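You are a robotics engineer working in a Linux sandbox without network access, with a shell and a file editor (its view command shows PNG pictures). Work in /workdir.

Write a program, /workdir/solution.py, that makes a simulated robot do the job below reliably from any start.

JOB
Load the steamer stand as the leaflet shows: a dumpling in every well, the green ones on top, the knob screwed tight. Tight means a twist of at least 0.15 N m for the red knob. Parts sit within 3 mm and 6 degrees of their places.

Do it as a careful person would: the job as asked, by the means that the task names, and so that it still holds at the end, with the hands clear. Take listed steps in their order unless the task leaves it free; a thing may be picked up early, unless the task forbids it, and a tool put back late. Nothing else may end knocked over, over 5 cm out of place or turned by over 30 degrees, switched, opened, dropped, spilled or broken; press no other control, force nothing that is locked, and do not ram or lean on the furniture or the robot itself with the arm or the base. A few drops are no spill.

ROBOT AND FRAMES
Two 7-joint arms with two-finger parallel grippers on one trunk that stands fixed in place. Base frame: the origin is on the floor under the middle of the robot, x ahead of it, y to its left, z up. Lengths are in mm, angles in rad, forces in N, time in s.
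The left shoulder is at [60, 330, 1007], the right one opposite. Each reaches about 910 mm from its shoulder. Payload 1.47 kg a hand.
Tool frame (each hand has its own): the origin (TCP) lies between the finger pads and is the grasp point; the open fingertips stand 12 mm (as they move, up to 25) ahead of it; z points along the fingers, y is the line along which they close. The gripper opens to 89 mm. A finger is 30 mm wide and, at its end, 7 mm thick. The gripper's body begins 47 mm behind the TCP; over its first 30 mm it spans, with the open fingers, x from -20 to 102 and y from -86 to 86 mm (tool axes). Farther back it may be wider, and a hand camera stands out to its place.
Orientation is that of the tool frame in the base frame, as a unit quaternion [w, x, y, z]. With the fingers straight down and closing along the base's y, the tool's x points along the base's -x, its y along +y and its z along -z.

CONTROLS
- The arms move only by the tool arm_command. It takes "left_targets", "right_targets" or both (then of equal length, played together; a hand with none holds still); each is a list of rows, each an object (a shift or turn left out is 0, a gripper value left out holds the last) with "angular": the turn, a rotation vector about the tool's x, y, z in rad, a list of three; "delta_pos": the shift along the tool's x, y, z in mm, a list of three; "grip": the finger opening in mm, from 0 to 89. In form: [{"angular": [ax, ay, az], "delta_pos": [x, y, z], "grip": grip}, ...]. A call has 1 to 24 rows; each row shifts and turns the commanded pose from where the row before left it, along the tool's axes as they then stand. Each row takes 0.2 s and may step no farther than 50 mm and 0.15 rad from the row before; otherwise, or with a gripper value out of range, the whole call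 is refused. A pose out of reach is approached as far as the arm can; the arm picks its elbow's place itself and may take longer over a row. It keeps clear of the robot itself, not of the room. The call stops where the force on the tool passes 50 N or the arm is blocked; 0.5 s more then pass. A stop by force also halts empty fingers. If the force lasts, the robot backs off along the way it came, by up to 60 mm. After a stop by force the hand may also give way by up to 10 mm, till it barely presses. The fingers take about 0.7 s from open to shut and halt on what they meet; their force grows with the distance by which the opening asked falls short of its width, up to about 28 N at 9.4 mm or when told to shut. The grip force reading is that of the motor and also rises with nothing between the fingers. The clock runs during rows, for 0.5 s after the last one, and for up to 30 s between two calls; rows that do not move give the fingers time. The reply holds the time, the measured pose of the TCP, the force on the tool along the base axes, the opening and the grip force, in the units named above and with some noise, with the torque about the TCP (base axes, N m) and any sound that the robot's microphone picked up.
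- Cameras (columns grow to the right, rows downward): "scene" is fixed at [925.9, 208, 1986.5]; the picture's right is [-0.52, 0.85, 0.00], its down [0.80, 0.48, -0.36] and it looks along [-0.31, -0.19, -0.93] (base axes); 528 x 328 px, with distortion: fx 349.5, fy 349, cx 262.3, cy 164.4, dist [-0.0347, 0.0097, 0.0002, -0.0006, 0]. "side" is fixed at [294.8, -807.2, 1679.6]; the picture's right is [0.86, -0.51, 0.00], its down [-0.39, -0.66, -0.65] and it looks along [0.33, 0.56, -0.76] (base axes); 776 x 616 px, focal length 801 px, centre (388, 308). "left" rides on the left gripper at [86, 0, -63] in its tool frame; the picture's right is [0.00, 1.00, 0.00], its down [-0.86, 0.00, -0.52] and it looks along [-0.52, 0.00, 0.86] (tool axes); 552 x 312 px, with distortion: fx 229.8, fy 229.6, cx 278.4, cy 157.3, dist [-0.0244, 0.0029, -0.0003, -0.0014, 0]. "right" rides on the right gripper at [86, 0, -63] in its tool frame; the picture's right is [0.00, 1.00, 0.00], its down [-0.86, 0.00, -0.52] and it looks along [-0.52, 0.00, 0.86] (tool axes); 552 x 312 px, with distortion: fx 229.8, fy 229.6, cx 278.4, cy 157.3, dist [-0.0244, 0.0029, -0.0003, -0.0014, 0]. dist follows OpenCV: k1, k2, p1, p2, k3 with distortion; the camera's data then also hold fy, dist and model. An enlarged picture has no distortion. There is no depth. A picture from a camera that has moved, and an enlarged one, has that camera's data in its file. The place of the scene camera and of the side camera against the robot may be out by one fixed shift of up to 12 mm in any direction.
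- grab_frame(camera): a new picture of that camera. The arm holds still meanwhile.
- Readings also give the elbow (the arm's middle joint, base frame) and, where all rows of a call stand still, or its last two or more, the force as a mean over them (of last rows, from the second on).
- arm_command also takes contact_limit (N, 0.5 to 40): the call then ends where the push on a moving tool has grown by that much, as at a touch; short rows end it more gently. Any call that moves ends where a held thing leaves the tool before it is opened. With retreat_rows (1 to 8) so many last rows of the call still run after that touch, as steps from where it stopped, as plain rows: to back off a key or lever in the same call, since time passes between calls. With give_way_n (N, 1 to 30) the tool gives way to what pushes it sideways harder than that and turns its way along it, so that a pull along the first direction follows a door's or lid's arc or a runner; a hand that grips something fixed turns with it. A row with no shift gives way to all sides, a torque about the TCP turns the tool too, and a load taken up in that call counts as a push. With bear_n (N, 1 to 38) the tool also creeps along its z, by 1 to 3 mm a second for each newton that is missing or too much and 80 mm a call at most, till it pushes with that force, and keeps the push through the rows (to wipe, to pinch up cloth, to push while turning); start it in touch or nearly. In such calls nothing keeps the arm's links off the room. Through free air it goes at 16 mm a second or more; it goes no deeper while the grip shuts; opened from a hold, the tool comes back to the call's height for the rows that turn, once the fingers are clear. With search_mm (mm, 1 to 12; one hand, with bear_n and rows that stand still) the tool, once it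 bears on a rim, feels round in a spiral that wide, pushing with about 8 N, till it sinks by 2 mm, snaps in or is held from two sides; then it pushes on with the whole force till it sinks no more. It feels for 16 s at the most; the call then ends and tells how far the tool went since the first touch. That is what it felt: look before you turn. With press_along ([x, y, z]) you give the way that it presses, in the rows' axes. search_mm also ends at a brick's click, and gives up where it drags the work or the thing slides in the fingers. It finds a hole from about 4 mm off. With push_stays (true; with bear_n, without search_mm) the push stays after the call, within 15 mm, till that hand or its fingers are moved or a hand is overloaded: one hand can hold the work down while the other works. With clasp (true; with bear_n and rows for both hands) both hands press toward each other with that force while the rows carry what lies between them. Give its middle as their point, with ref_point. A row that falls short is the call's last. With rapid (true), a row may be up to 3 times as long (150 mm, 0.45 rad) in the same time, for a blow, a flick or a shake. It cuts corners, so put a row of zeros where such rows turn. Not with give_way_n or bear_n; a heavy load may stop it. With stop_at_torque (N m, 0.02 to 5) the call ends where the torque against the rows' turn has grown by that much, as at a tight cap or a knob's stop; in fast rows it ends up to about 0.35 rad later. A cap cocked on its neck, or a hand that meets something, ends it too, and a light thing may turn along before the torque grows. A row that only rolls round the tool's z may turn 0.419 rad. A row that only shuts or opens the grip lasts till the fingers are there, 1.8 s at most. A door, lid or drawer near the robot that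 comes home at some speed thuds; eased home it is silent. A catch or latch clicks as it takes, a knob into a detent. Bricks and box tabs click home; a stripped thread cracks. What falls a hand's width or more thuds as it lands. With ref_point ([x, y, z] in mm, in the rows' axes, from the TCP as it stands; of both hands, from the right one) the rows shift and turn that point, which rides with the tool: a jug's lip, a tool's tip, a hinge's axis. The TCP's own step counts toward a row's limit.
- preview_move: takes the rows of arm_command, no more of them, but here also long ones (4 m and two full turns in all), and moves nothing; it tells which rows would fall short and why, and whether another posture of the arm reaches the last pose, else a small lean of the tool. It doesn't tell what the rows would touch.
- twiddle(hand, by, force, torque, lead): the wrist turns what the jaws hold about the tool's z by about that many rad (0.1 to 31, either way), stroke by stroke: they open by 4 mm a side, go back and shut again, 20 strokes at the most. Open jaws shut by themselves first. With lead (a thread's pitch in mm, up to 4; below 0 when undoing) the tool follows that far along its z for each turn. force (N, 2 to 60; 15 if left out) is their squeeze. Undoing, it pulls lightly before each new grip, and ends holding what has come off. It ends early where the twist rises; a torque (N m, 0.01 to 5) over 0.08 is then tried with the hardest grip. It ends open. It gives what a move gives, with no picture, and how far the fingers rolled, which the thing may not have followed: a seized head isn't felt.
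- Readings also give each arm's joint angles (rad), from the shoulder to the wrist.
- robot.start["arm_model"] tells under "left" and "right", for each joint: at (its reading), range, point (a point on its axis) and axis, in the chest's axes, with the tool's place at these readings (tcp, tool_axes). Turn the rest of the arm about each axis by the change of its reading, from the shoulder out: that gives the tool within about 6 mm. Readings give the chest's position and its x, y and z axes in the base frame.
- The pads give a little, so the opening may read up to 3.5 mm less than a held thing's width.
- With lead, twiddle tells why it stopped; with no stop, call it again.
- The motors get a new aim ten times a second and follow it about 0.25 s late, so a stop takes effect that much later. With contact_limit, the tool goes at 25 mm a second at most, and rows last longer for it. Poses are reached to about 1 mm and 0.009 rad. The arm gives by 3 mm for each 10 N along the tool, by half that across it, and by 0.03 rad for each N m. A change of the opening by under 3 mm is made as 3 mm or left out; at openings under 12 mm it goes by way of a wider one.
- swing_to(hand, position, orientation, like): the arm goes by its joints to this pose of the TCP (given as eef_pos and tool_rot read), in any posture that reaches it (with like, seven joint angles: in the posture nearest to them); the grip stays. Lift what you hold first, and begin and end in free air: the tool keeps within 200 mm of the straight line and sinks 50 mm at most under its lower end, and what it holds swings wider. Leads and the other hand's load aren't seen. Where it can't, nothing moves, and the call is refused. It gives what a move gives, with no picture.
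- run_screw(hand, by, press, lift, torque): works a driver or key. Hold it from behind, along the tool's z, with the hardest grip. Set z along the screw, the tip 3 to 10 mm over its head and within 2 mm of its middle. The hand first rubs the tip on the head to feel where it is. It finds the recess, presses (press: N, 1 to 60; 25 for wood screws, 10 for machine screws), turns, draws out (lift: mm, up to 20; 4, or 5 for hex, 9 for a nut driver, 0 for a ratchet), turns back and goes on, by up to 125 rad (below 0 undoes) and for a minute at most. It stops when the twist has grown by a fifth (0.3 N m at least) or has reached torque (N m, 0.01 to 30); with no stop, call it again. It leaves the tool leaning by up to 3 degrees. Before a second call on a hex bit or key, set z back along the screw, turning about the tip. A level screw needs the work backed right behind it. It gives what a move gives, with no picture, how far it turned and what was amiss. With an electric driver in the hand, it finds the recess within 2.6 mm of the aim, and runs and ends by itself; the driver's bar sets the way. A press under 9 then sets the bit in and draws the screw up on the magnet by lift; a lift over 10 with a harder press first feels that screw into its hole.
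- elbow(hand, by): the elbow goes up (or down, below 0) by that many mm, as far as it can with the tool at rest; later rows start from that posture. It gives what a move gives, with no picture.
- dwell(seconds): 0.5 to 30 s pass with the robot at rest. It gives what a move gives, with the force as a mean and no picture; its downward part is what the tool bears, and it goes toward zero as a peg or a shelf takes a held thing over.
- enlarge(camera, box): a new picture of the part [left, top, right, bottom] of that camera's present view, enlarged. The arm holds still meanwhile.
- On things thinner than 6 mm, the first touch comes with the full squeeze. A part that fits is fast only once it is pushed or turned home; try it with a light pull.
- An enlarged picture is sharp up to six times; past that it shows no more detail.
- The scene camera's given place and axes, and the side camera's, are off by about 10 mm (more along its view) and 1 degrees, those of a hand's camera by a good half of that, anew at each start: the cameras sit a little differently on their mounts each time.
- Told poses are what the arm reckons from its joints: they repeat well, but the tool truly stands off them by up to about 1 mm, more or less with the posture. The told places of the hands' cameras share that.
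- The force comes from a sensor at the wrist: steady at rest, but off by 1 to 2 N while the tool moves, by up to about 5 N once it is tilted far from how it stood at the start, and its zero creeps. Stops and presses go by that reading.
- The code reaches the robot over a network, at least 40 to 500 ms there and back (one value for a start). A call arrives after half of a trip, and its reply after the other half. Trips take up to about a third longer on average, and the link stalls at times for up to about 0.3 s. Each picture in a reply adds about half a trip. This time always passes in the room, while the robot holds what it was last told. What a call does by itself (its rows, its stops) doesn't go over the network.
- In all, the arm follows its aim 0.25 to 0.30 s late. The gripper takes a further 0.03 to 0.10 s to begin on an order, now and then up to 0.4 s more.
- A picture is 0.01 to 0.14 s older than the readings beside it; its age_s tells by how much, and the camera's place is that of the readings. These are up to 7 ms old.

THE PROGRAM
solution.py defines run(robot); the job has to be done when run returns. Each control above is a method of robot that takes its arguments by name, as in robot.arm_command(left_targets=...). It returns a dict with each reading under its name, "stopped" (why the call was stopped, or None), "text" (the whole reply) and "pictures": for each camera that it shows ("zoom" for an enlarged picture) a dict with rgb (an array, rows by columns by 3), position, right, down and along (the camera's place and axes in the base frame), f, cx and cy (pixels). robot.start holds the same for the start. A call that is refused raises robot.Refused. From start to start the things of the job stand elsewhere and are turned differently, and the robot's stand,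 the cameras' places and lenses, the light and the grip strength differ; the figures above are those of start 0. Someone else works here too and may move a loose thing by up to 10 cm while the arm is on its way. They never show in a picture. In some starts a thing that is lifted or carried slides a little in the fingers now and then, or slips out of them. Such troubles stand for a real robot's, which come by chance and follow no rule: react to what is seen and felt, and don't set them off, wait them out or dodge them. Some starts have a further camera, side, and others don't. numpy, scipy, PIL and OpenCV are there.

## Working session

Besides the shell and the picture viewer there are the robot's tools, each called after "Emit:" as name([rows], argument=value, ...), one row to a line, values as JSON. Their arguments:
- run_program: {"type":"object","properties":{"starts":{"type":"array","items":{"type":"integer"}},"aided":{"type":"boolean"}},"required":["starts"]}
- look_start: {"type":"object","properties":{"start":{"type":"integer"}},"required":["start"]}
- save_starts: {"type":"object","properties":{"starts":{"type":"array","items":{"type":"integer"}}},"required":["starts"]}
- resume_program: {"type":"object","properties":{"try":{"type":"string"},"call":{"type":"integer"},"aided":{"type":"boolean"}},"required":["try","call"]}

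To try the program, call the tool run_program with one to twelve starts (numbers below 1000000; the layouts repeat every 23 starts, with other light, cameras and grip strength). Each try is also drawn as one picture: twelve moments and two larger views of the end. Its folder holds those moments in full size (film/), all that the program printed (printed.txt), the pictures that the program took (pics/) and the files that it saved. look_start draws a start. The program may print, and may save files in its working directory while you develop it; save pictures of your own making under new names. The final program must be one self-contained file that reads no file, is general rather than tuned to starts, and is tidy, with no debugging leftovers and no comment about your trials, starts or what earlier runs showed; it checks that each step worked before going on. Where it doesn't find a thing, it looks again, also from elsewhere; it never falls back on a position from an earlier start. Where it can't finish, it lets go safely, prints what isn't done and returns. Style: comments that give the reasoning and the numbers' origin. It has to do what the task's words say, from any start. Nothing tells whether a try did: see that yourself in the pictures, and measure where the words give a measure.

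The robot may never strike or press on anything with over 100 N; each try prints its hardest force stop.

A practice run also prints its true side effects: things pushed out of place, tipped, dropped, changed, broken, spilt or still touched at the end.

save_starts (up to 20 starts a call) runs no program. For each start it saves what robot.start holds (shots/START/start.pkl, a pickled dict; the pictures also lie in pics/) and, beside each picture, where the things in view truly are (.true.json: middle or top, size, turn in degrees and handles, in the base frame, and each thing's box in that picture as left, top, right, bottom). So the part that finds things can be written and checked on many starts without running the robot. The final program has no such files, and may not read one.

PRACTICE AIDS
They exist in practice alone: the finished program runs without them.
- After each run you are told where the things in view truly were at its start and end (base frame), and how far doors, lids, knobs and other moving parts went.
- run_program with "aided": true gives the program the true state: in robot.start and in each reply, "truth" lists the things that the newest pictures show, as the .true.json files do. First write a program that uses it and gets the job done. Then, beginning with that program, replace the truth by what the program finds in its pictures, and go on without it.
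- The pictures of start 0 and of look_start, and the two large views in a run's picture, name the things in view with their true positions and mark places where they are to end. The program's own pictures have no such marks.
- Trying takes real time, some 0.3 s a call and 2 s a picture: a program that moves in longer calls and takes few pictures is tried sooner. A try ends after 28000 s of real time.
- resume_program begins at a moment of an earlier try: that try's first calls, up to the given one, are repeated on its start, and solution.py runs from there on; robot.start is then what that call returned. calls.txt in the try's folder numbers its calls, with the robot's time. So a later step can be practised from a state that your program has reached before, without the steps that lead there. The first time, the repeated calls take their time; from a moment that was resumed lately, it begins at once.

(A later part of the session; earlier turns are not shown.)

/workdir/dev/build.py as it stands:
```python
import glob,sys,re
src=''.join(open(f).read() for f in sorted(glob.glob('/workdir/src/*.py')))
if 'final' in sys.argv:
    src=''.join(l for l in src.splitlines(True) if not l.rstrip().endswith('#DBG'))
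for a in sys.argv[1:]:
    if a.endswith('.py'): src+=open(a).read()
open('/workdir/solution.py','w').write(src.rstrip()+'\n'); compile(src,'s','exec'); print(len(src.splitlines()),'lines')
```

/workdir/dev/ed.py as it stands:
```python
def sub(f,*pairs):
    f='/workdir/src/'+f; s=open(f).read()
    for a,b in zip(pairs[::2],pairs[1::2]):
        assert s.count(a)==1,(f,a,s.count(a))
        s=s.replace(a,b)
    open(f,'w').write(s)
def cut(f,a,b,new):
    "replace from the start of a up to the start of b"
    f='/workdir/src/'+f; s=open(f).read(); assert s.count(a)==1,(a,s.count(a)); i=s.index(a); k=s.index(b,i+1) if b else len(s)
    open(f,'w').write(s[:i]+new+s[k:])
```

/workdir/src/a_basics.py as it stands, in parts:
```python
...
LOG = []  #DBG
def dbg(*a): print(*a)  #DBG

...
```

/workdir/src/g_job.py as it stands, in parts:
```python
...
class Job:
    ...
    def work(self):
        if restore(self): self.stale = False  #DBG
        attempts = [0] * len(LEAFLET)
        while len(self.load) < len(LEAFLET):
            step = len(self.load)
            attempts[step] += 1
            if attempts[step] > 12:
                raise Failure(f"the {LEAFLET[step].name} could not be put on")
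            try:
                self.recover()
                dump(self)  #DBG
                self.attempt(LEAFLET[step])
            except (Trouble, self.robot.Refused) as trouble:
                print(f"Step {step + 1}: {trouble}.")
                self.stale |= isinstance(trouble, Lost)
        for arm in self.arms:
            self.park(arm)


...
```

Emit:
run_program(starts=[17,20,22], aided=true)

```text
start 17: the program ran to its end; ended at 126 s after 95 calls; force stops 0; side effects: none; picture: runs/027_start17/film.png
truly, at the start (base frame, mm): steamer stand middle [628.0, -10.0, 853.0], turned -90.0 degrees; short spacer middle [502.0, 121.0, 780.0], turned -7.0 degrees; steamer plate middle [596.0, 511.0, 777.0], turned 146.0 degrees; wheat dumpling middle [672.0, -182.0, 783.0], turned 93.0 degrees; wheat dumpling middle [636.0, -466.0, 783.0], turned -177.0 degrees; wheat dumpling middle [537.0, -201.0, 783.0], turned 104.0 degrees; wheat dumpling middle [676.0, -268.0, 783.0], turned 137.0 degrees; long spacer middle [580.0, -143.0, 788.0], turned 27.0 degrees; steamer plate middle [566.0, 302.0, 777.0], turned -70.0 degrees; wheat dumpling middle [597.0, -336.0, 783.0], turned -93.0 degrees; wheat dumpling middle [540.0, -270.0, 783.0], turned -154.0 degrees; wheat dumpling middle [679.0, -337.0, 783.0], turned -145.0 degrees; wheat dumpling middle [609.0, -196.0, 783.0], turned -101.0 degrees; long spacer middle [653.0, -120.0, 788.0], turned -90.0 degrees; steamer plate middle [650.0, 154.0, 777.0], turned -50.0 degrees; spinach dumpling middle [536.0, -336.0, 783.0], turned -81.0 degrees
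truly, at the end (base frame, mm): steamer stand middle [628.0, -10.0, 853.0], turned -90.0 degrees; short spacer middle [502.0, 121.0, 780.0], turned -7.0 degrees; steamer plate middle [596.0, 511.0, 777.0], turned 146.0 degrees; wheat dumpling middle [672.0, -182.0, 783.0], turned 93.0 degrees; wheat dumpling middle [636.0, -466.0, 783.0], turned -177.0 degrees; wheat dumpling middle [537.0, -201.0, 783.0], turned 104.0 degrees; wheat dumpling middle [676.0, -268.0, 783.0], turned 137.0 degrees; long spacer middle [580.0, -143.0, 788.0], turned 27.0 degrees; steamer plate middle [566.0, 302.0, 777.0], turned -70.0 degrees; wheat dumpling middle [597.0, -336.0, 783.0], turned -93.0 degrees; wheat dumpling middle [540.0, -270.0, 783.0], turned -154.0 degrees; wheat dumpling middle [679.0, -337.0, 783.0], turned -145.0 degrees; wheat dumpling middle [609.0, -196.0, 783.0], turned -101.0 degrees; long spacer middle [653.0, -120.0, 788.0], turned -90.0 degrees; steamer plate middle [650.0, 154.0, 777.0], turned -50.0 degrees; spinach dumpling middle [536.0, -336.0, 783.0], turned -81.0 degrees
calib left [ 4.6  -1.67 -4.8 ] [-0.24 -0.17  0.42] 143 150 [ 86.52  -0.63 -63.09]
calib right [0.8  2.57 5.96] [ 0.36 -0.54 -0.12] 122 132 [ 85.86   0.07 -63.2 ]
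survey [626.18  -9.35 775.  ] [('wheat dumpling', [0.96, 0.95, 0.92, 0.91, 0.91, 0.91, 0.9, 0.81]), ('green dumpling', [0.84, 0.84, 0.83, 0.81]), ('short spacer', [0.96, 0.87]), ('long spacer', [0.93, 0.92]), ('knob', [0.78]), ('plate', [78.0, 66.0, 64.0])]
1 short spacer right [536. -13. 780.] tilt 0 pitch 40 [ 5.  0. 25.] final mark -2.1 clock 107.7 plan 1.2
  hover [ 0.23  1.01 -0.07] 0.96 
Traceback (most recent call last):
  File "solution.py", line 1771, in run
    Job(robot).work()
    ~~~~~~~~~~~~~~~^^
  File "solution.py", line 1741, in work
    self.attempt(LEAFLET[step])
    ~~~~~~~~~~~~^^^^^^^^^^^^^^^
  File "solution.py", line 1693, in attempt
    self.pick(plan)
    ~~~~~~~~~^^^^^^
  File "solution.py", line 1490, in pick
    arm.settle()
    ~~~~~~~~~~^^
  File "solution.py", line 257, in settle
    dbg('   settle', self.at - self.p, end=' ')  #DBG
    ~~~^^^^^^^^^^^^^^^^^^^^^^^^^^^^^^^^^^^^^^^^
TypeError: dbg() got an unexpected keyword argument 'end'
real 137

start 20: the program ran to its end; ended at 121 s after 89 calls; force stops 0; side effects: none; picture: runs/027_start20/film.png
truly, at the start (base frame, mm): steamer stand middle [578.0, 90.0, 853.0], turned -90.0 degrees; short spacer middle [479.0, 33.0, 780.0], turned -136.0 degrees; steamer plate middle [652.0, 599.0, 777.0], turned -172.0 degrees; wheat dumpling middle [630.0, -101.0, 783.0], turned 73.0 degrees; wheat dumpling middle [456.0, -367.0, 783.0], turned -70.0 degrees; wheat dumpling middle [456.0, 106.0, 783.0], turned 79.0 degrees; wheat dumpling middle [626.0, -168.0, 783.0], turned 137.0 degrees; long spacer middle [578.0, -44.0, 788.0], turned -67.0 degrees; steamer plate middle [516.0, 402.0, 777.0], turned -70.0 degrees; wheat dumpling middle [582.0, -249.0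, 783.0], turned -164.0 degrees; wheat dumpling middle [486.0, -208.0, 783.0], turned 113.0 degrees; wheat dumpling middle [652.0, -251.0, 783.0], turned 25.0 degrees; wheat dumpling middle [449.0, 210.0, 783.0], turned 81.0 degrees; long spacer middle [471.0, 161.0, 788.0], turned 158.0 degrees; steamer plate middle [600.0, 254.0, 777.0], turned -50.0 degrees; spinach dumpling middle [466.0, -285.0, 783.0], turned 121.0 degrees
truly, at the end (base frame, mm): steamer stand middle [578.0, 90.0, 853.0], turned -90.0 degrees; short spacer middle [479.0, 33.0, 780.0], turned -136.0 degrees; steamer plate middle [652.0, 599.0, 777.0], turned -172.0 degrees; wheat dumpling middle [630.0, -101.0, 783.0], turned 73.0 degrees; wheat dumpling middle [456.0, -367.0, 783.0], turned -70.0 degrees; wheat dumpling middle [456.0, 106.0, 783.0], turned 79.0 degrees; wheat dumpling middle [626.0, -168.0, 783.0], turned 137.0 degrees; long spacer middle [578.0, -44.0, 788.0], turned -67.0 degrees; steamer plate middle [516.0, 402.0, 777.0], turned -70.0 degrees; wheat dumpling middle [582.0, -249.0, 783.0], turned -164.0 degrees; wheat dumpling middle [486.0, -208.0, 783.0], turned 113.0 degrees; wheat dumpling middle [652.0, -251.0, 783.0], turned 25.0 degrees; wheat dumpling middle [449.0, 210.0, 783.0], turned 81.0 degrees; long spacer middle [471.0, 161.0, 788.0], turned 158.0 degrees; steamer plate middle [600.0, 254.0, 777.0], turned -50.0 degrees; spinach dumpling middle [466.0, -285.0, 783.0], turned 121.0 degrees
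calib left [-0.11 -5.4  -4.36] [-0.34 -0.24 -0.49] 146 152 [ 86.23  -0.33 -63.39]
calib right [2.09 0.83 1.85] [-0.43  0.16  0.42] 132 140 [ 85.99  -0.14 -63.21]
survey [578.35  90.1  775.  ] [('wheat dumpling', [0.97, 0.97, 0.96, 0.95, 0.93, 0.92, 0.91, 0.89]), ('green dumpling', [0.92, 0.9, 0.87, 0.85]), ('short spacer', [0.93, 0.83]), ('long spacer', [0.94, 0.93]), ('knob', [0.99]), ('plate', [66.0, 64.0, 100.0])]
1 short spacer left [480.  33. 780.] tilt 0 pitch 40 [ 5.  0. 25.] final mark -2.1 clock 68.5 plan 1.3
  hover [-0.43 -0.01 -0.02] 0.99 <[ 0.13  0.32 -0.02] 0 -136.0>
Traceback (most recent call last):
  File "solution.py", line 1771, in run
    Job(robot).work()
    ~~~~~~~~~~~~~~~^^
  File "solution.py", line 1741, in work
    self.attempt(LEAFLET[step])
    ~~~~~~~~~~~~^^^^^^^^^^^^^^^
  File "solution.py", line 1693, in attempt
    self.pick(plan)
    ~~~~~~~~~^^^^^^
  File "solution.py", line 1490, in pick
    arm.settle()
    ~~~~~~~~~~^^
  File "solution.py", line 257, in settle
    dbg('   settle', self.at - self.p, end=' ')  #DBG
    ~~~^^^^^^^^^^^^^^^^^^^^^^^^^^^^^^^^^^^^^^^^
TypeError: dbg() got an unexpected keyword argument 'end'
real 132

start 22: the program ran to its end; ended at 113 s after 86 calls; force stops 0; side effects: none; picture: runs/027_start22/film.png
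truly, at the start (base frame, mm): steamer stand middle [624.0, -8.0, 853.0], turned -90.0 degrees; short spacer middle [550.0, -120.0, 780.0], turned 68.0 degrees; steamer plate middle [642.0, 534.0, 777.0], turned 156.0 degrees; wheat dumpling middle [676.0, -199.0, 783.0], turned 73.0 degrees; wheat dumpling middle [605.0, -339.0, 783.0], turned 71.0 degrees; wheat dumpling middle [499.0, -185.0, 783.0], turned -66.0 degrees; wheat dumpling middle [672.0, -266.0, 783.0], turned 137.0 degrees; long spacer middle [497.0, 103.0, 788.0], turned 57.0 degrees; steamer plate middle [561.0, 304.0, 777.0], turned -70.0 degrees; wheat dumpling middle [595.0, -401.0, 783.0], turned 9.0 degrees; wheat dumpling middle [506.0, -269.0, 783.0], turned 179.0 degrees; wheat dumpling middle [675.0, -335.0, 783.0], turned -145.0 degrees; wheat dumpling middle [709.0, -419.0, 783.0], turned -91.0 degrees; long spacer middle [491.0, -35.0, 788.0], turned 113.0 degrees; steamer plate middle [645.0, 156.0, 777.0], turned -50.0 degrees; spinach dumpling middle [565.0, -275.0, 783.0], turned 158.0 degrees
truly, at the end (base frame, mm): steamer stand middle [624.0, -8.0, 853.0], turned -90.0 degrees; short spacer middle [550.0, -120.0, 780.0], turned 68.0 degrees; steamer plate middle [642.0, 534.0, 777.0], turned 156.0 degrees; wheat dumpling middle [676.0, -199.0, 783.0], turned 73.0 degrees; wheat dumpling middle [605.0, -339.0, 783.0], turned 71.0 degrees; wheat dumpling middle [499.0, -185.0, 783.0], turned -66.0 degrees; wheat dumpling middle [672.0, -266.0, 783.0], turned 137.0 degrees; long spacer middle [497.0, 103.0, 788.0], turned 57.0 degrees; steamer plate middle [561.0, 304.0, 777.0], turned -70.0 degrees; wheat dumpling middle [595.0, -401.0, 783.0], turned 9.0 degrees; wheat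 dumpling middle [506.0, -269.0, 783.0], turned 179.0 degrees; wheat dumpling middle [675.0, -335.0, 783.0], turned -145.0 degrees; wheat dumpling middle [709.0, -419.0, 783.0], turned -91.0 degrees; long spacer middle [491.0, -35.0, 788.0], turned 113.0 degrees; steamer plate middle [645.0, 156.0, 777.0], turned -50.0 degrees; spinach dumpling middle [565.0, -275.0, 783.0], turned 158.0 degrees
calib left [ 0.95 -4.69  2.23] [ 0.26  0.29 -0.58] 136 137 [ 86.53  -0.24 -63.12]
calib right [-6.13 -5.67  0.53] [0.33 0.1  0.2 ] 108 148 [ 86.13   0.17 -63.22]
survey [623.74  -8.29 775.  ] [('wheat dumpling', [0.96, 0.96, 0.96, 0.95, 0.95, 0.95, 0.93, 0.89]), ('green dumpling', [0.97, 0.88, 0.87, 0.79]), ('short spacer', [0.95, 0.94]), ('long spacer', [0.9, 0.84]), ('knob', [0.98]), ('plate', [66.0, 66.0, 98.0])]
1 short spacer left [503.  46. 780.] tilt 0 pitch 40 [ 5.  0. 25.] final mark -2.1 clock 65.2 plan 1.3
  hover [-0.57 -0.01  0.  ] 0.98 
Traceback (most recent call last):
  File "solution.py", line 1771, in run
    Job(robot).work()
    ~~~~~~~~~~~~~~~^^
  File "solution.py", line 1741, in work
    self.attempt(LEAFLET[step])
    ~~~~~~~~~~~~^^^^^^^^^^^^^^^
  File "solution.py", line 1693, in attempt
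    self.pick(plan)
    ~~~~~~~~~^^^^^^
  File "solution.py", line 1490, in pick
    arm.settle()
    ~~~~~~~~~~^^
  File "solution.py", line 257, in settle
    dbg('   settle', self.at - self.p, end=' ')  #DBG
    ~~~^^^^^^^^^^^^^^^^^^^^^^^^^^^^^^^^^^^^^^^^
TypeError: dbg() got an unexpected keyword argument 'end'
real 125
```

```bash
cd /workdir && cat > tmp/e.py <<'EOF'
import sys; sys.path.insert(0,'dev')
from ed import *
sub('a_basics.py','def dbg(*a): print(*a)  #DBG','''def dbg(*a, **k):  #DBG
    with open('dbg.txt' if 'solution' in str(globals().get('__file__', 'solution')) and __name__ != 'sol' else '/dev/stdout', 'a') as f: print(*a, **k, file=f)  #DBG''')
sub('g_job.py','''                print(f"Step {step + 1}: {trouble}.")
''','''                print(f"Step {step + 1}: {trouble}.")
                dbg(f"!!! Step {step + 1}: {trouble}.")  #DBG
''')
EOF
python3 tmp/e.py && python3 dev/build.py
```

```text
1776 lines
```

Emit:
run_program(starts=[17,20,22], aided=true)

```text
start 17: the program ran to its end; ended at 1379 s after 869 calls; force stops 0; side effects: none; picture: runs/028_start17/film.png
truly, at the start (base frame, mm): steamer stand middle [628.0, -10.0, 853.0], turned -90.0 degrees; short spacer middle [502.0, 121.0, 780.0], turned -7.0 degrees; steamer plate middle [596.0, 511.0, 777.0], turned 146.0 degrees; wheat dumpling middle [672.0, -182.0, 783.0], turned 93.0 degrees; wheat dumpling middle [636.0, -466.0, 783.0], turned -177.0 degrees; wheat dumpling middle [537.0, -201.0, 783.0], turned 104.0 degrees; wheat dumpling middle [676.0, -268.0, 783.0], turned 137.0 degrees; long spacer middle [580.0, -143.0, 788.0], turned 27.0 degrees; steamer plate middle [566.0, 302.0, 777.0], turned -70.0 degrees; wheat dumpling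 middle [597.0, -336.0, 783.0], turned -93.0 degrees; wheat dumpling middle [540.0, -270.0, 783.0], turned -154.0 degrees; wheat dumpling middle [679.0, -337.0, 783.0], turned -145.0 degrees; wheat dumpling middle [609.0, -196.0, 783.0], turned -101.0 degrees; long spacer middle [653.0, -120.0, 788.0], turned -90.0 degrees; steamer plate middle [650.0, 154.0, 777.0], turned -50.0 degrees; spinach dumpling middle [536.0, -336.0, 783.0], turned -81.0 degrees
truly, at the end (base frame, mm): steamer stand middle [625.0, -12.0, 853.0], turned -99.0 degrees; short spacer middle [625.0, -12.0, 914.0], turned -41.0 degrees; steamer plate middle [626.0, -12.0, 903.0], turned 81.0 degrees; wheat dumpling middle [652.0, -45.0, 821.0], turned 100.0 degrees; wheat dumpling middle [661.0, 14.0, 867.0], turned -156.0 degrees; wheat dumpling middle [591.0, -36.0, 821.0], turned 112.0 degrees; wheat dumpling middle [652.0, -46.0, 867.0], turned 129.0 degrees; long spacer middle [625.0, -12.0, 876.0], turned 32.0 degrees; steamer plate middle [626.0, -12.0, 857.0], turned -99.0 degrees; wheat dumpling middle [592.0, -37.0, 867.0], turned -72.0 degrees; wheat dumpling middle [660.0, 14.0, 821.0], turned 168.0 degrees; wheat dumpling middle [600.0, 22.0, 867.0], turned -124.0 degrees; wheat dumpling middle [599.0, 24.0, 821.0], turned -95.0 degrees; long spacer middle [625.0, -11.0, 830.0], turned -78.0 degrees; steamer plate middle [625.0, -11.0, 811.0], turned -9.0 degrees; spinach dumpling middle [650.0, -47.0, 913.0], turned -60.0 degrees
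Step 2: a part slipped out of the fingers.
Step 2: a part slipped out of the fingers.
Step 8: a part slipped out of the fingers.
real 2105

start 20: the program ran to its end; ended at 1276 s after 749 calls; force stops 0; side effects: none; picture: runs/028_start20/film.png
truly, at the start (base frame, mm): steamer stand middle [578.0, 90.0, 853.0], turned -90.0 degrees; short spacer middle [479.0, 33.0, 780.0], turned -136.0 degrees; steamer plate middle [652.0, 599.0, 777.0], turned -172.0 degrees; wheat dumpling middle [630.0, -101.0, 783.0], turned 73.0 degrees; wheat dumpling middle [456.0, -367.0, 783.0], turned -70.0 degrees; wheat dumpling middle [456.0, 106.0, 783.0], turned 79.0 degrees; wheat dumpling middle [626.0, -168.0, 783.0], turned 137.0 degrees; long spacer middle [578.0, -44.0, 788.0], turned -67.0 degrees; steamer plate middle [516.0, 402.0, 777.0], turned -70.0 degrees; wheat dumpling middle [582.0, -249.0, 783.0], turned -164.0 degrees; wheat dumpling middle [486.0, -208.0, 783.0], turned 113.0 degrees; wheat dumpling middle [652.0, -251.0, 783.0], turned 25.0 degrees; wheat dumpling middle [449.0, 210.0, 783.0], turned 81.0 degrees; long spacer middle [471.0, 161.0, 788.0], turned 158.0 degrees; steamer plate middle [600.0, 254.0, 777.0], turned -50.0 degrees; spinach dumpling middle [466.0, -285.0, 783.0], turned 121.0 degrees
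truly, at the end (base frame, mm): steamer stand middle [578.0, 89.0, 853.0], turned -102.0 degrees; short spacer middle [578.0, 89.0, 792.0], turned -134.0 degrees; steamer plate middle [578.0, 89.0, 903.0], turned 79.0 degrees; wheat dumpling middle [542.0, 64.0, 821.0], turned 122.0 degrees; wheat dumpling middle [554.0, 124.0, 867.0], turned -36.0 degrees; wheat dumpling middle [613.0, 114.0, 821.0], turned 68.0 degrees; wheat dumpling middle [602.0, 54.0, 821.0], turned 141.0 degrees; long spacer middle [578.0, 90.0, 876.0], turned -65.0 degrees; steamer plate middle [578.0, 89.0, 857.0], turned -101.0 degrees; wheat dumpling middle [602.0, 53.0, 867.0], turned -144.0 degrees; wheat dumpling middle [613.0, 114.0, 867.0], turned 148.0 degrees; wheat dumpling middle [542.0, 66.0, 867.0], turned 44.0 degrees; wheat dumpling middle [553.0, 124.0, 821.0], turned 56.0 degrees; long spacer middle [578.0, 90.0, 830.0], turned 145.0 degrees; steamer plate middle [578.0, 89.0, 811.0], turned -11.0 degrees; spinach dumpling middle [603.0, 54.0, 913.0], turned 126.0 degrees
real 2036

start 22: the program ran to its end; ended at 1096 s after 657 calls; force stops 0; side effects: none; picture: runs/028_start22/film.png
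truly, at the start (base frame, mm): steamer stand middle [624.0, -8.0, 853.0], turned -90.0 degrees; short spacer middle [550.0, -120.0, 780.0], turned 68.0 degrees; steamer plate middle [642.0, 534.0, 777.0], turned 156.0 degrees; wheat dumpling middle [676.0, -199.0, 783.0], turned 73.0 degrees; wheat dumpling middle [605.0, -339.0, 783.0], turned 71.0 degrees; wheat dumpling middle [499.0, -185.0, 783.0], turned -66.0 degrees; wheat dumpling middle [672.0, -266.0, 783.0], turned 137.0 degrees; long spacer middle [497.0, 103.0, 788.0], turned 57.0 degrees; steamer plate middle [561.0, 304.0, 777.0], turned -70.0 degrees; wheat dumpling middle [595.0, -401.0, 783.0], turned 9.0 degrees; wheat dumpling middle [506.0, -269.0, 783.0], turned 179.0 degrees; wheat dumpling middle [675.0, -335.0, 783.0], turned -145.0 degrees; wheat dumpling middle [709.0, -419.0, 783.0], turned -91.0 degrees; long spacer middle [491.0, -35.0, 788.0], turned 113.0 degrees; steamer plate middle [645.0, 156.0, 777.0], turned -50.0 degrees; spinach dumpling middle [565.0, -275.0, 783.0], turned 158.0 degrees
truly, at the end (base frame, mm): steamer stand middle [624.0, -8.0, 853.0], turned -96.0 degrees; short spacer middle [623.0, -7.0, 914.0], turned 107.0 degrees; steamer plate middle [624.0, -7.0, 903.0], turned 84.0 degrees; wheat dumpling middle [652.0, -41.0, 821.0], turned 98.0 degrees; wheat dumpling middle [591.0, -34.0, 867.0], turned 96.0 degrees; wheat dumpling middle [592.0, -35.0, 821.0], turned -57.0 degrees; wheat dumpling middle [597.0, 27.0, 821.0], turned 160.0 degrees; long spacer middle [623.0, -8.0, 876.0], turned 46.0 degrees; steamer plate middle [624.0, -7.0, 857.0], turned -96.0 degrees; wheat dumpling middle [597.0, 25.0, 867.0], turned 48.0 degrees; wheat dumpling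 middle [658.0, 20.0, 821.0], turned 83.0 degrees; wheat dumpling middle [652.0, -41.0, 867.0], turned -121.0 degrees; wheat dumpling middle [658.0, 20.0, 867.0], turned -82.0 degrees; long spacer middle [623.0, -8.0, 830.0], turned 106.0 degrees; steamer plate middle [624.0, -7.0, 811.0], turned -96.0 degrees; spinach dumpling middle [652.0, -41.0, 913.0], turned 155.0 degrees
real 1855
```

```bash
cd /workdir; cat runs/028_start20/dbg.txt | cut -c1-260 | tail -75; for s in 17 22; do tail -22 runs/028_start$s/dbg.txt | cut -c1-700; done
```

```text
  seated [-1.17  1.36  0.42] 1.0 tilt 0.1 yaw 44.7 <[ 1.14 -0.75 36.92] 0 -54.0>
20 knob right [635. -31. 784.] tilt 0 pitch 0 [-5.   0.  24.7] ('aside', array([480., -40., 784.]), 0) mark -0.7 clock 1017.5 plan 0.1
  hover [-0.72 -1.42 -0.02] 0.98 
   settle [ 0.47 -0.02  0.04] 
  grip 31.5 27.8 err [1.37 0.38 0.84]
  held [-4.59 -0.06 28.02] moved [-0.32 -0.06  1.01] turn [ 0.15  0.15 -0.  ] 0.96 31.5 
   settle [ 1.08  0.41 -0.11] [0.18 0.31 0.09] 
  lowered [ 0.18 -0.09  1.09] [-0.1 -0.1 -0.1]
  inspect knob [478.66 -39.11 783.99] tilt 0 0 match 0.98 0.98 
20 knob left [479. -39. 784.] tilt 0 pitch 0 [ 0.   0.  24.7] final mark -0.0 clock 971.9 plan 13.0
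  hover [ 0.02  0.12 -0.01] 0.98 
   settle [-0.98 -0.71  0.44] [-0.18 -0.21  0.74] [ 1.02  0.29 -0.26] 
  grip 31.5 27.7 err [ 0.82  0.49 -0.16]
  rim [-1.93  2.59  0.15] 0.92 <[-0.55  0.93 -0.35] 0 90.0>
  rod [0.06 0.4  0.01] 0.71 [578.5   90.33 923.01]
  held [ 0.04  0.16 25.72] moved [-0.49  0.16 -0.3 ] turn [-0.34  0.41 -0.  ] 0.94 31.5 
   settle [ 0.79  0.37 -0.42] [-0.11 -0.23  0.88] [-0.31  0.57 -0.32] 
   !! left stopped in row 13 (left hand): the force on the tool changed by as much as was asked; the commanded pose now l [] [578.5  90.6 973.3] [ 0.5  0.5 -0.3]
   !! left stopped in row 6 (left hand): the force on the tool changed by as much as was asked; the commanded pose now li [] [578.5  90.5 973.4] [ 0.1  0.7 -0.1]
  knob on [-0.01  0.17 -5.32] [ 0.1  0.7 -0.1]
  twiddle None [ 0.59  0.27 -9.32] 47.1 clock: 1171.1
left_eef_pos: [579.1, 90.6, 969.4]
left_tool_rot: [-0.003, 0.259, 0.966, -0.005]
left_wrist_force: [0.2, 0.2, -0.3]
left_mean force: [0.26, 0.24, -0.48]
left_ft_torque: [-0.01, 0.01, -0.03]
left_finger_gap: 47.1
left_grasp_force: 0.0
left_joint angles: [-0.113, 0.421, 0.67, 1.578, -0.258, 1.241, -3.067]
left_elbow: [220.0, 316.2, 1258.1]
right_eef_pos: [561.7, -600.3, 1030.7]
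right_tool_rot: [-0.001, 1.0, 0.002, 0.003]
right_wrist_force: [-0.2, -0.3, 0.0]
right_mean force: [-0.13, -0.27, -0.03]
right_ft_torque: [0.02, -0.06, -0.01]
right_finger_gap: 60.0
right_grasp_force: 0.1
ri
  twiddle None [  0.59  -0.53 -11.92] 47.1 clock: 1235.0
left_eef_pos: [579.1, 89.8, 966.8]
left_tool_rot: [-0.003, 0.09, 0.996, -0.005]
left_wrist_force: [-0.3, 0.6, -0.5]
left_mean force: [-0.5, 0.89, -0.52]
left_ft_torque: [-0.07, -0.06, -0.03]
left_finger_gap: 47.1
left_grasp_force: 0.1
left_joint angles: [-0.056, 0.403, 0.593, 1.588, -0.223, 1.223, -2.745]
left_elbow: [216.1, 309.0, 1258.9]
right_eef_pos: [561.7, -600.3, 1030.7]
right_tool_rot: [-0.001, 1.0, 0.002, 0.003]
right_wrist_force: [-0.3, -0.4, 0.1]
right_mean force: [-0.27, -0.34, 0.17]
right_ft_torque: [0.05, -0.06, 0.0]
right_finger_gap: 60.0
right_grasp_force: 0.0
rig
  twiddle the twist at the wrist rose to the torque asked for [  0.09   0.17 -12.32] 47.1 clock: 1271.0
left_eef_pos: [578.6, 90.5, 966.4]
left_tool_rot: [0.01, 0.847, -0.531, -0.001]
left_wrist_force: [0.0, 0.3, -0.6]
left_mean force: [-0.05, 0.32, -0.55]
left_ft_torque: [-0.02, 0.0, -0.02]
left_finger_gap: 47.1
left_grasp_force: 0.1
left_joint angles: [0.192, 0.356, 0.281, 1.593, -0.084, 1.208, -0.635]
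left_elbow: [204.1, 287.1, 1264.2]
right_eef_pos: [561.7, -600.3, 1030.7]
right_tool_rot: [-0.001, 1.0, 0.002, 0.003]
right_wrist_force: [-0.3, -0.3, 0.1]
right_mean force: [-0.27, -0.19, 0.12]
right_ft_torque: [0.04, -0.07, -0.01]
right_finger_gap: 60.0
right_grasp_force: 0.0
righ
  seated [-0.27 -0.39  1.08] 0.91 tilt 0.0 yaw 44.7 <[ 0.23  0.94 36.58] 0 79.0>
right_finger_gap: 46.1
right_grasp_force: 0.0
right_j
  twiddle the twist at the wrist rose to the torque asked for [ -0.06  -0.37 -13.47] 46.1 clock: 1373.4
left_eef_pos: [560.6, 600.3, 1029.1]
left_tool_rot: [0.003, 1.0, -0.001, 0.001]
left_wrist_force: [0.4, 0.5, -0.3]
left_mean force: [0.4, 0.4, -0.44]
left_ft_torque: [-0.08, 0.06, 0.02]
left_finger_gap: 60.4
left_grasp_force: 0.0
left_joint angles: [-0.386, 0.323, -0.138, 1.452, 0.051, 1.372, -0.529]
left_elbow: [189.1, 390.1, 1268.1]
right_eef_pos: [624.6, -11.2, 967.1]
right_tool_rot: [-0.001, 0.867, -0.499, -0.002]
right_wrist_force: [-0.5, 0.4, 0.1]
right_mean force: [-0.39, 0.21, 0.1]
right_ft_torque: [-0.06, -0.08, 0.0]
right_finger_gap: 46.1
right_grasp_force: 0.1
right_jo
  seated [-0.    0.27  0.58] 0.83 tilt 0.0 yaw 44.8 <[-0.66  0.93 25.08] 0 -41.0>
right_finger_gap: 46.4
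right_grasp_force: 0.0
right_join
  twiddle the twist at the wrist rose to the torque asked for [-1.    0.71 -7.28] 45.4 clock: 1090.7
left_eef_pos: [557.7, 601.5, 1030.0]
left_tool_rot: [0.0, 1.0, 0.003, 0.001]
left_wrist_force: [0.9, -0.1, 0.0]
left_mean force: [0.81, 0.05, -0.05]
left_ft_torque: [0.0, 0.12, -0.01]
left_finger_gap: 59.8
left_grasp_force: 0.1
left_joint angles: [-0.463, 0.309, -0.045, 1.464, 0.016, 1.367, -0.504]
left_elbow: [184.1, 394.0, 1270.1]
right_eef_pos: [624.4, -8.7, 973.7]
right_tool_rot: [-0.005, 0.993, -0.12, -0.002]
right_wrist_force: [-0.2, 0.5, -0.4]
right_mean force: [-0.12, 0.44, -0.42]
right_ft_torque: [-0.07, -0.03, 0.0]
right_finger_gap: 45.4
right_grasp_force: 0.1
right_joi
  seated [-0.19  0.28  0.38] 0.88 tilt 0.0 yaw 45.8 <[ 1.65 -1.68 24.88] 0 107.0>
```

View /workdir/runs/028_start20/film.png

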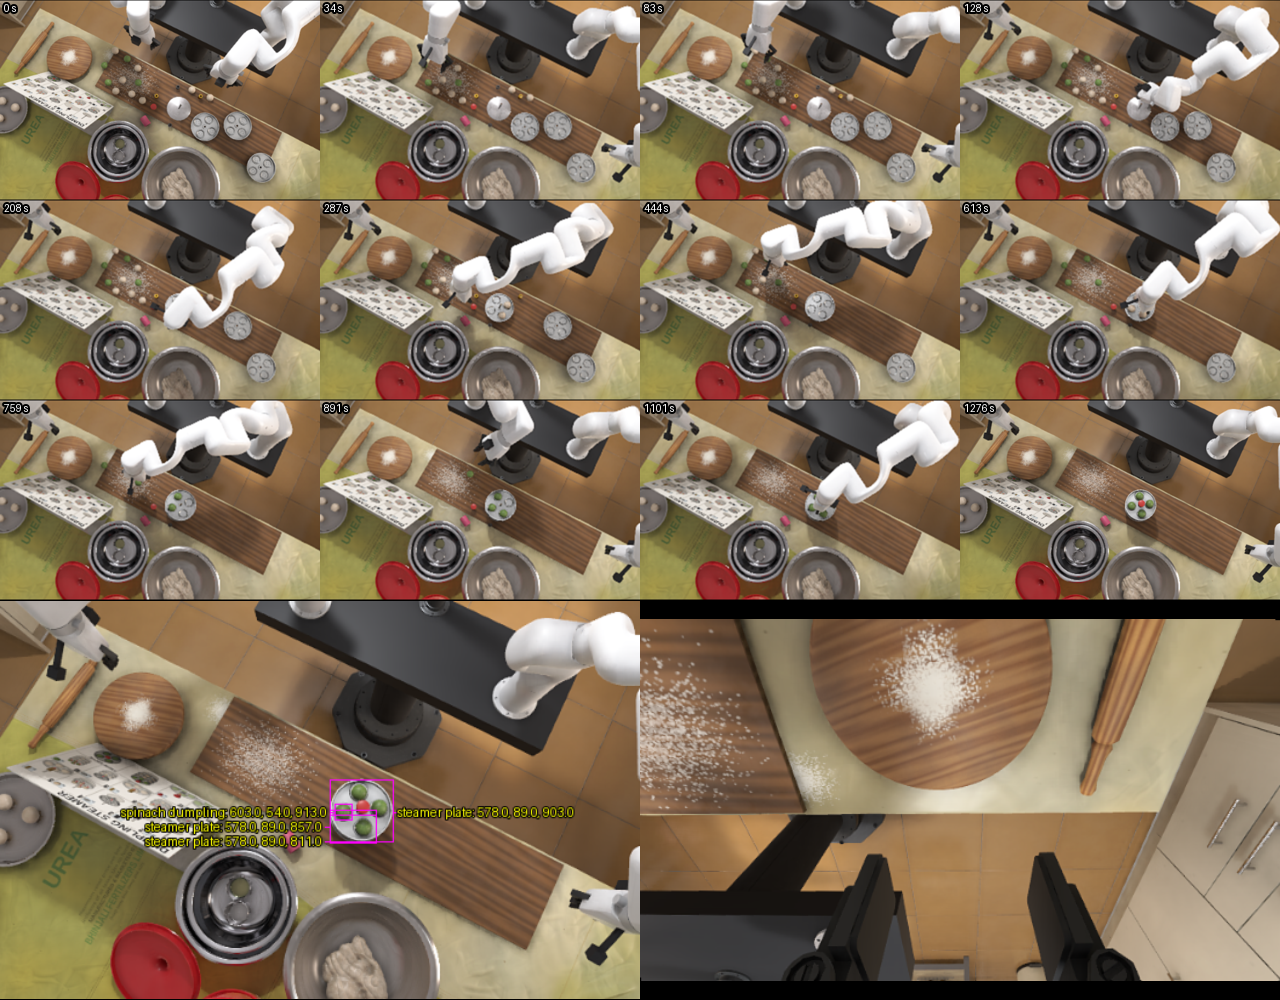

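```bash
cd /workdir && grep -v "^left_\|^right_\|^righ\|^ri$" runs/028_start17/dbg.txt | cut -c1-200 | head -120; tail -8 runs/028_start20/calls.txt | cut -c1-600; ls runs/028_start20
```

```text
calib left [ 4.6  -1.67 -4.8 ] [-0.24 -0.17  0.42] 143 150 [ 86.52  -0.63 -63.09]
calib right [0.62 2.68 6.21] [ 0.35 -0.59 -0.13] 126 132 [ 86.1   -0.06 -63.35]
survey [625.95  -9.7  775.  ] [('wheat dumpling', [0.97, 0.95, 0.91, 0.91, 0.91, 0.9, 0.89, 0.81]), ('green dumpling', [0.86, 0.83, 0.82, 0.8]), ('short spacer', [0.96, 0.86]), ('long spacer', [0.93, 
1 short spacer right [536. -13. 780.] tilt 0 pitch 40 [ 5.  0. 25.] final mark -2.1 clock 98.0 plan 1.3
  hover [ 0.96  0.99 -0.07] 0.96 
   settle [-0.51  0.69  1.11] [-0.11 -0.01 -0.79] [0.49 0.89 0.51] 
  grip 19.6 22.4 err [0.49 0.69 0.31]
  rim [ 2.06 -0.19 -0.05] 1.0 <[  0.01   0.11 -78.05] 0 -90.0>
  rod [-0.2   0.58 -0.01] 0.78 [627.8   -9.31 922.99]
  held [ 4.76  0.09 25.7 ] moved [0.21 0.09 1.16] turn [ 0.03 -0.41 -0.03] 0.99 19.6 <[-11.46  11.19 153.91] 0 -90.0>
   settle [-0.66  0.23  0.22] [0.44 0.03 0.32] 
  enter [0. 0.] True [  0.14  -0.07 -10.18] [-0.1  0.1 -0.2]
   !! right stopped in row 3 (right hand): the force on the tool changed by as much as was asked; the commanded pose now l [] [618.7  -0.2 956.9] [-0.3 -0.2  0. ]
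  down [0.34 0.93 1.42] [-0.5 -0.3  0.1]
  seated [ 0.33  0.12 -0.74] 0.91 tilt 0.0 yaw 45.0 <[ -0.86   0.81 -61.74] 0 -90.0>
2 plate right [650. 154. 778.] tilt 1 pitch 0 [  0.  -72.   24.6] final mark -0.6 clock 158.3 plan 0.0
  hover [-1.79  0.81 -1.69] 24 <[-1.57  1.05 -0.64] 0 -50.0>
   settle [0.7  0.28 0.68] [-0.5   0.78  0.88] [ 0.2  -0.32 -0.02] 
  grip 6.5 22.6 err [ 0.6  -0.32  0.08]
   !! right stopped in row 6 (right hand): the held thing left the tool; the commanded pose is now the measured one [] [593.5 108.6 865.3] [-0.2  0.   0. ]
!!! Step 2: a part slipped out of the fingers.
survey [626.27  -9.32 775.  ] [('wheat dumpling', [0.97, 0.91, 0.91, 0.95, 0.9, 0.89, 0.91, 0.81]), ('green dumpling', [0.8, 0.83, 0.86, 0.82]), ('short spacer', [0.86, 0.76]), ('long spacer', [0.92, 
2 plate left [643. 149. 778.] tilt 0 pitch 0 [ 0.  72.  24.6] final mark -0.1 clock 218.2 plan 0.0
  hover [ 0.16 -0.08 -0.33] 24 <[-0.03  0.3   0.83] 0 -50.0>
   settle [ 0.58  1.79 -1.26] [-0.52 -0.41  0.04] 
  grip 6.5 22.9 err [-0.13 -0.38  0.54]
   !! left stopped in row 6 (left hand): the held thing left the tool; the commanded pose is now the measured one [] [595.7 203.9 861.3] [ 0.3 -0.5 -0.6]
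!!! Step 2: a part slipped out of the fingers.
survey [626.34  -9.12 775.  ] [('wheat dumpling', [0.97, 0.95, 0.91, 0.89, 0.91, 0.91, 0.9, 0.81]), ('green dumpling', [0.83, 0.86, 0.82, 0.8]), ('short spacer', [0.86]), ('long spacer', [0.93, 0.92])
2 plate left [638. 154. 778.] tilt 0 pitch 0 [ 0.  72.  24.6] final mark -0.1 clock 307.9 plan 0.0
  hover [-0.34 -0.03 -0.17] 24 <[-0.38  0.05  1.01] 0 -50.0>
   settle [-0.11  0.07 -0.05] 
  grip 6.5 22.7 err [ 0.26 -0.19  0.85]
  rim [ 2.83 -0.7   0.03] 0.99 <[  0.18   0.18 -77.97] 0 -90.0>
  rod [-0.29  0.01  0.  ] 0.78 [628.89  -9.81 923.  ]
  held [-0.28 69.21 30.6 ] moved [-0.2  -2.75  8.19] turn [ 6.96 -0.08 -0.03] 23 6.0 <[0.42 0.07 0.28] 7 0.0>
   settle [ 0.02 -0.05  0.71] [ 0.52 -0.05  0.01] 
  held [-0.46 69.01 30.63] moved [-0.18 -0.2   0.03] turn [0.04 0.03 0.  ] 24 6.0 <[-0.25 -0.12  0.6 ] 0 0.0>
  enter [0. 0.] True [  0.02   0.45 -11.69] [ 0.1 -0.4 -1.4]
  down [-0.18  0.75  0.71] [ 0.6 -0.1 -1.5]
  seated [-0.06  0.87  0.49] 18 tilt 0.1 yaw 45.0 <[-0.17  0.06  0.99] 0 0.0>
3 wheat dumpling right [ 670. -182.  784.] tilt 0 pitch -10 [-5.   0.  24.4] final mark -1.7 clock 338.1 plan 0.9
  hover [ 1.68  0.78 -0.02] 0.75 <[-0.52  1.    0.48] 0 93.0>
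   settle [ 1.06 -0.49  0.12] [0.16 0.31 0.42] 
  grip 35.2 3.1 err [0.26 0.51 0.12]
  held [-4.71  0.15 20.73] moved [-0.21  0.15  0.69] turn [-0.13  1.4  -0.02] 0.5 34.9 <[-0.15  0.45 -0.84] 0 109.0>
  well [658.91 -38.57 806.43] [-0.34  0.75] 18
   settle [ 0.93 -0.25 -0.56] [0.33 0.05 0.34] 
  lowered [0.03 0.25 0.34] [-0.5  0.2  0.1]
  placed [0.75 0.46 0.  ] 0.96 <[-0.33  0.88 -0.07] 0 109.0>
4 wheat dumpling right [ 608. -196.  783.] tilt 0 pitch -10 [-5.   0.  24.4] final mark -1.9 clock 419.6 plan 1.1
  hover [ 0.74 -0.15 -0.03] 0.78 <[-0.64  0.34  0.47] 0 -101.0>
   settle [-0.9  -0.25  0.43] [0.3  0.35 0.53] [ 0.3   0.35 -0.67] 
  grip 35.2 3.1 err [ 0.6  -0.05 -1.07]
  held [-4.81  0.07 19.62] moved [-0.47  0.07  0.76] turn [-0.58  0.77 -0.1 ] 0.64 35.2 <[-0.97  1.13 -0.96] 0 -86.0>
  well [596.91  22.33 806.18] [-1.49  0.88] 12
   settle [ 1.6  -0.23 -0.64] [-0.4   0.37  0.26] 
  lowered [-0.3   0.37  0.56] [-0.2 -0.1 -0.1]
  placed [-0.28  0.56  0.  ] 0.9 <[-1.37  0.89 -0.32] 0 -87.0>
5 wheat dumpling right [ 536. -200.  783.] tilt 0 pitch -10 [-5.   0.  24.4] final mark -1.9 clock 452.4 plan 0.8
  hover [ 0.8  -0.1  -0.02] 0.85 <[-0.52  0.64  0.48] 0 104.0>
   settle [-1.18  0.22 -0.38] [-0.18 -0.08  0.72] [-0.18 -0.18 -0.58] 
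  grip 35.2 2.6 err [ 0.12  0.52 -0.48]
  held [-5.75 -0.13 21.53] moved [-1.26 -0.13  2.09] turn [0.56 1.46 0.1 ] 0.54 35.2 <[-1.56  0.28 -3.2 ] 0 119.0>
  well [596.88 -38.94 806.99] [-1.56  0.43] 6
   settle [ 0.67 -0.23 -0.59] [-0.13  0.07  0.11] 
  lowered [0.27 0.17 0.51] [0.  0.2 0. ]
  placed [-0.04  1.23 -0.01] 0.7 <[-1.16  0.29  0.49] 0 120.0>
6 wheat dumpling left [ 538. -270.  783.] tilt 0 pitch 20 [10.   0.  24.4] final mark -4.0 clock 389.8 plan 2.8
  hover [ 2.1  -0.38 -0.02] 0.9 <[ 0.55 -0.47  0.48] 0 -154.0>
   settle [-1.15  0.12  0.87] [ 0.75  0.72 -0.33] [ 0.25 -0.18 -0.43] 
  grip 35.2 3.1 err [ 0.05 -0.58 -0.63]
  held [ 8.46  0.04 19.5 ] moved [-0.41  0.04  0.15] turn [-1.02  1.1   0.37] 0.84 35.2 <[-0.58 -0.26 -0.32] 0 176.0>
  well [659.29  21.2  807.  ] [ 0.08 -0.28] 6
   settle [-0.02 -0.22 -0.42] 
  lowered [ 0.08 -0.42 -0.22] [ 0.7 -0.4  0.1]
  placed [ 0.38 -0.06 -0.01] 0.83 <[-0.32  0.14  0.49] 0 176.0>
7 long spacer left [ 651. -119.  788.] tilt 0 pitch 28 [ 0.  0. 25.] final mark -1.7 clock 526.1 plan 0.5
  hover [ 1.79 -1.22  0.02] 1.0 <[-0.04  0.25  0.01] 0 -90.0>
   settle [ 0.28 -0.41 -0.39] 
  grip 19.2 23.1 err [ 0.18 -0.71 -0.29]
  rim [-0.29  0.46  0.04] 0.95 <[-0.46  0.52  0.54] 0 0.0>
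  rod [ 0.17 -0.86  0.  ] 0.88 [628.71  -9.34 923.  ]
  held [ 0.28  0.07 29.65] moved [-1.34  0.07  1.36] turn [-0.75  0.97  0.39] 0.87 19.2 <[ 0.99  0.86 -0.9 ] 1 -61.0>
   settle [ 0.03 -0.27 -0.33] 
  enter [0. 0.] True [  0.43   0.13 -10.83] [0.9 2.3 0.1]
  down [0.23 0.03 1.67] [-0.3  0.6 -0.5]
  seated [-0.06  0.22  0.73] 0.87 tilt 0.0 yaw 45.0 <[-0.36 -0.13  0.23] 0 -69.0>
8 plate left [566. 302. 778.] tilt 0 pitch 0 [ 0.  72.  24.6] final mark -0.0 clock 571.8 plan 0.0
  hover [-0.27 -0.16 -0.22] 24 <[ 0.19 -0.05  0.74] 0 -70.0>
   settle [0.69 0.2  0.25] [0.69 0.2  0.45] [-0.71 -0.7  -0.65] 
  grip 6.5 22.5 err [-0.51 -0.7   0.05]
   !! left stopped in row 5 (left hand): the held thing left the tool; the commanded pose is now the measured one [] [540.6 369.9 973. ] [ 0.3  0.1 -0.6]
!!! Step 8: a part slipped out of the fingers.
survey [626.42  -8.3  775.  ] [('wheat dumpling', [0.91, 0.9, 0.89, 0.91]), ('green dumpling', [0.8, 0.83, 0.82, 0.86]), ('short spacer', [0.86]), ('long spacer', [0.92]), ('knob', [0.8]), ('plate', [
8 plate left [542. 363. 777.] tilt 0 pitch 0 [ 0.  72.  24.6] final mark -0.1 clock 625.0 plan 0.0
  hover [-0.15 -0.06  0.49] 24 <[0.35 0.32 0.92] 0 -70.0>
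   settle [-0.33  0.04 -0.04] 
  grip 6.5 22.6 err [0.27 0.24 0.36]
  rim [ 2.59 -1.54  0.19] 1.0 <[-0.06  0.02  0.69] 0 0.0>
  rod [-0.25 -0.83  0.  ] 0.71 [628.69  -9.81 923.  ]
  held [-0.45 69.18 29.25] moved [-0.04 -2.79  7.18] turn [ 6.17 -0.05  0.05] 24 6.0 <[-0.55  0.32  0.05] 7 -90.0>
   settle [0.37 0.66 0.32] [-1.03 -0.04  0.02] [0.17 0.66 0.52] 
  held [-0.31 69.37 29.31] moved [0.14 0.19 0.06] turn [0.13 0.07 0.01] 24 6.0 <[ 0.24 -0.38  0.81] 0 -90.0>
  enter [0. 0.] True [  0.57  -0.34 -10.78] [ 1.   0.1 -1.7]
  down [0.87 0.06 0.82] [ 0.4 -0.3 -1.5]
  seated [0.6  0.05 0.75] 18 tilt 0.1 yaw 44.7 <[0.29 0.25 0.75] 0 -90.0>
9 wheat dumpling right [ 674. -267.  783.] tilt 0 pitch 0 [ 5.   0.  24.4] final mark -1.2 clock 656.1 plan 0.3
  hover [ 1.09  0.66 -0.03] 0.84 <[-0.66  1.36  0.47] 0 137.0>
   settle [-1.61 -0.29 -0.47] [ 0.79  0.21 -0.27] [-0.41  0.61 -0.37] 
  grip 35.2 2.7 err [0.09 0.01 0.13]
  held [ 4.08 -0.03 19.46] moved [-0.88 -0.03  1.43] turn [-0.07  0.06  0.  ] 0.83 35.2 <[-1.72  1.17 -1.67] 0 138.0>
  well [658.02 -39.01 852.42] [-1.53  1.3 ] 18
   settle [-0.51 -0.25  0.41] [-0.51 -0.15  0.61] [ 0.89  0.55 -0.29] 
  lowered [0.69 0.55 0.71] [-0.3  0.2 -0.3]
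  placed [ 1.76 -0.34 -0.05] 0.88 <[-1.22  0.65 -0.13] 0 138.0>
10 wheat dumpling right [ 595. -335.  784.] tilt 0 pitch 0 [-5.   0.  24.4] final mark -1.4 clock 739.3 plan 0.4
  hover [ 1.23 -0.19 -0.01] 0.84 <[-0.39  1.02  0.49] 0 -93.0>
   settle [0.76 0.69 0.11] [ 0.16 -0.31 -0.09] 
  grip 35.2 3.1 err [-0.24 -0.31  0.11]
742 1105.0 s arm_command
743 1107.1 s arm_command
744 1171.1 s twiddle
745 1235.0 s twiddle
746 1271.0 s twiddle
747 1271.1 s enlarge
748 1272.7 s arm_command
749 1275.9 s arm_command
calls.txt
dbg.txt
film
film.png
log.pkl
pics
printed.txt
solution.py
```

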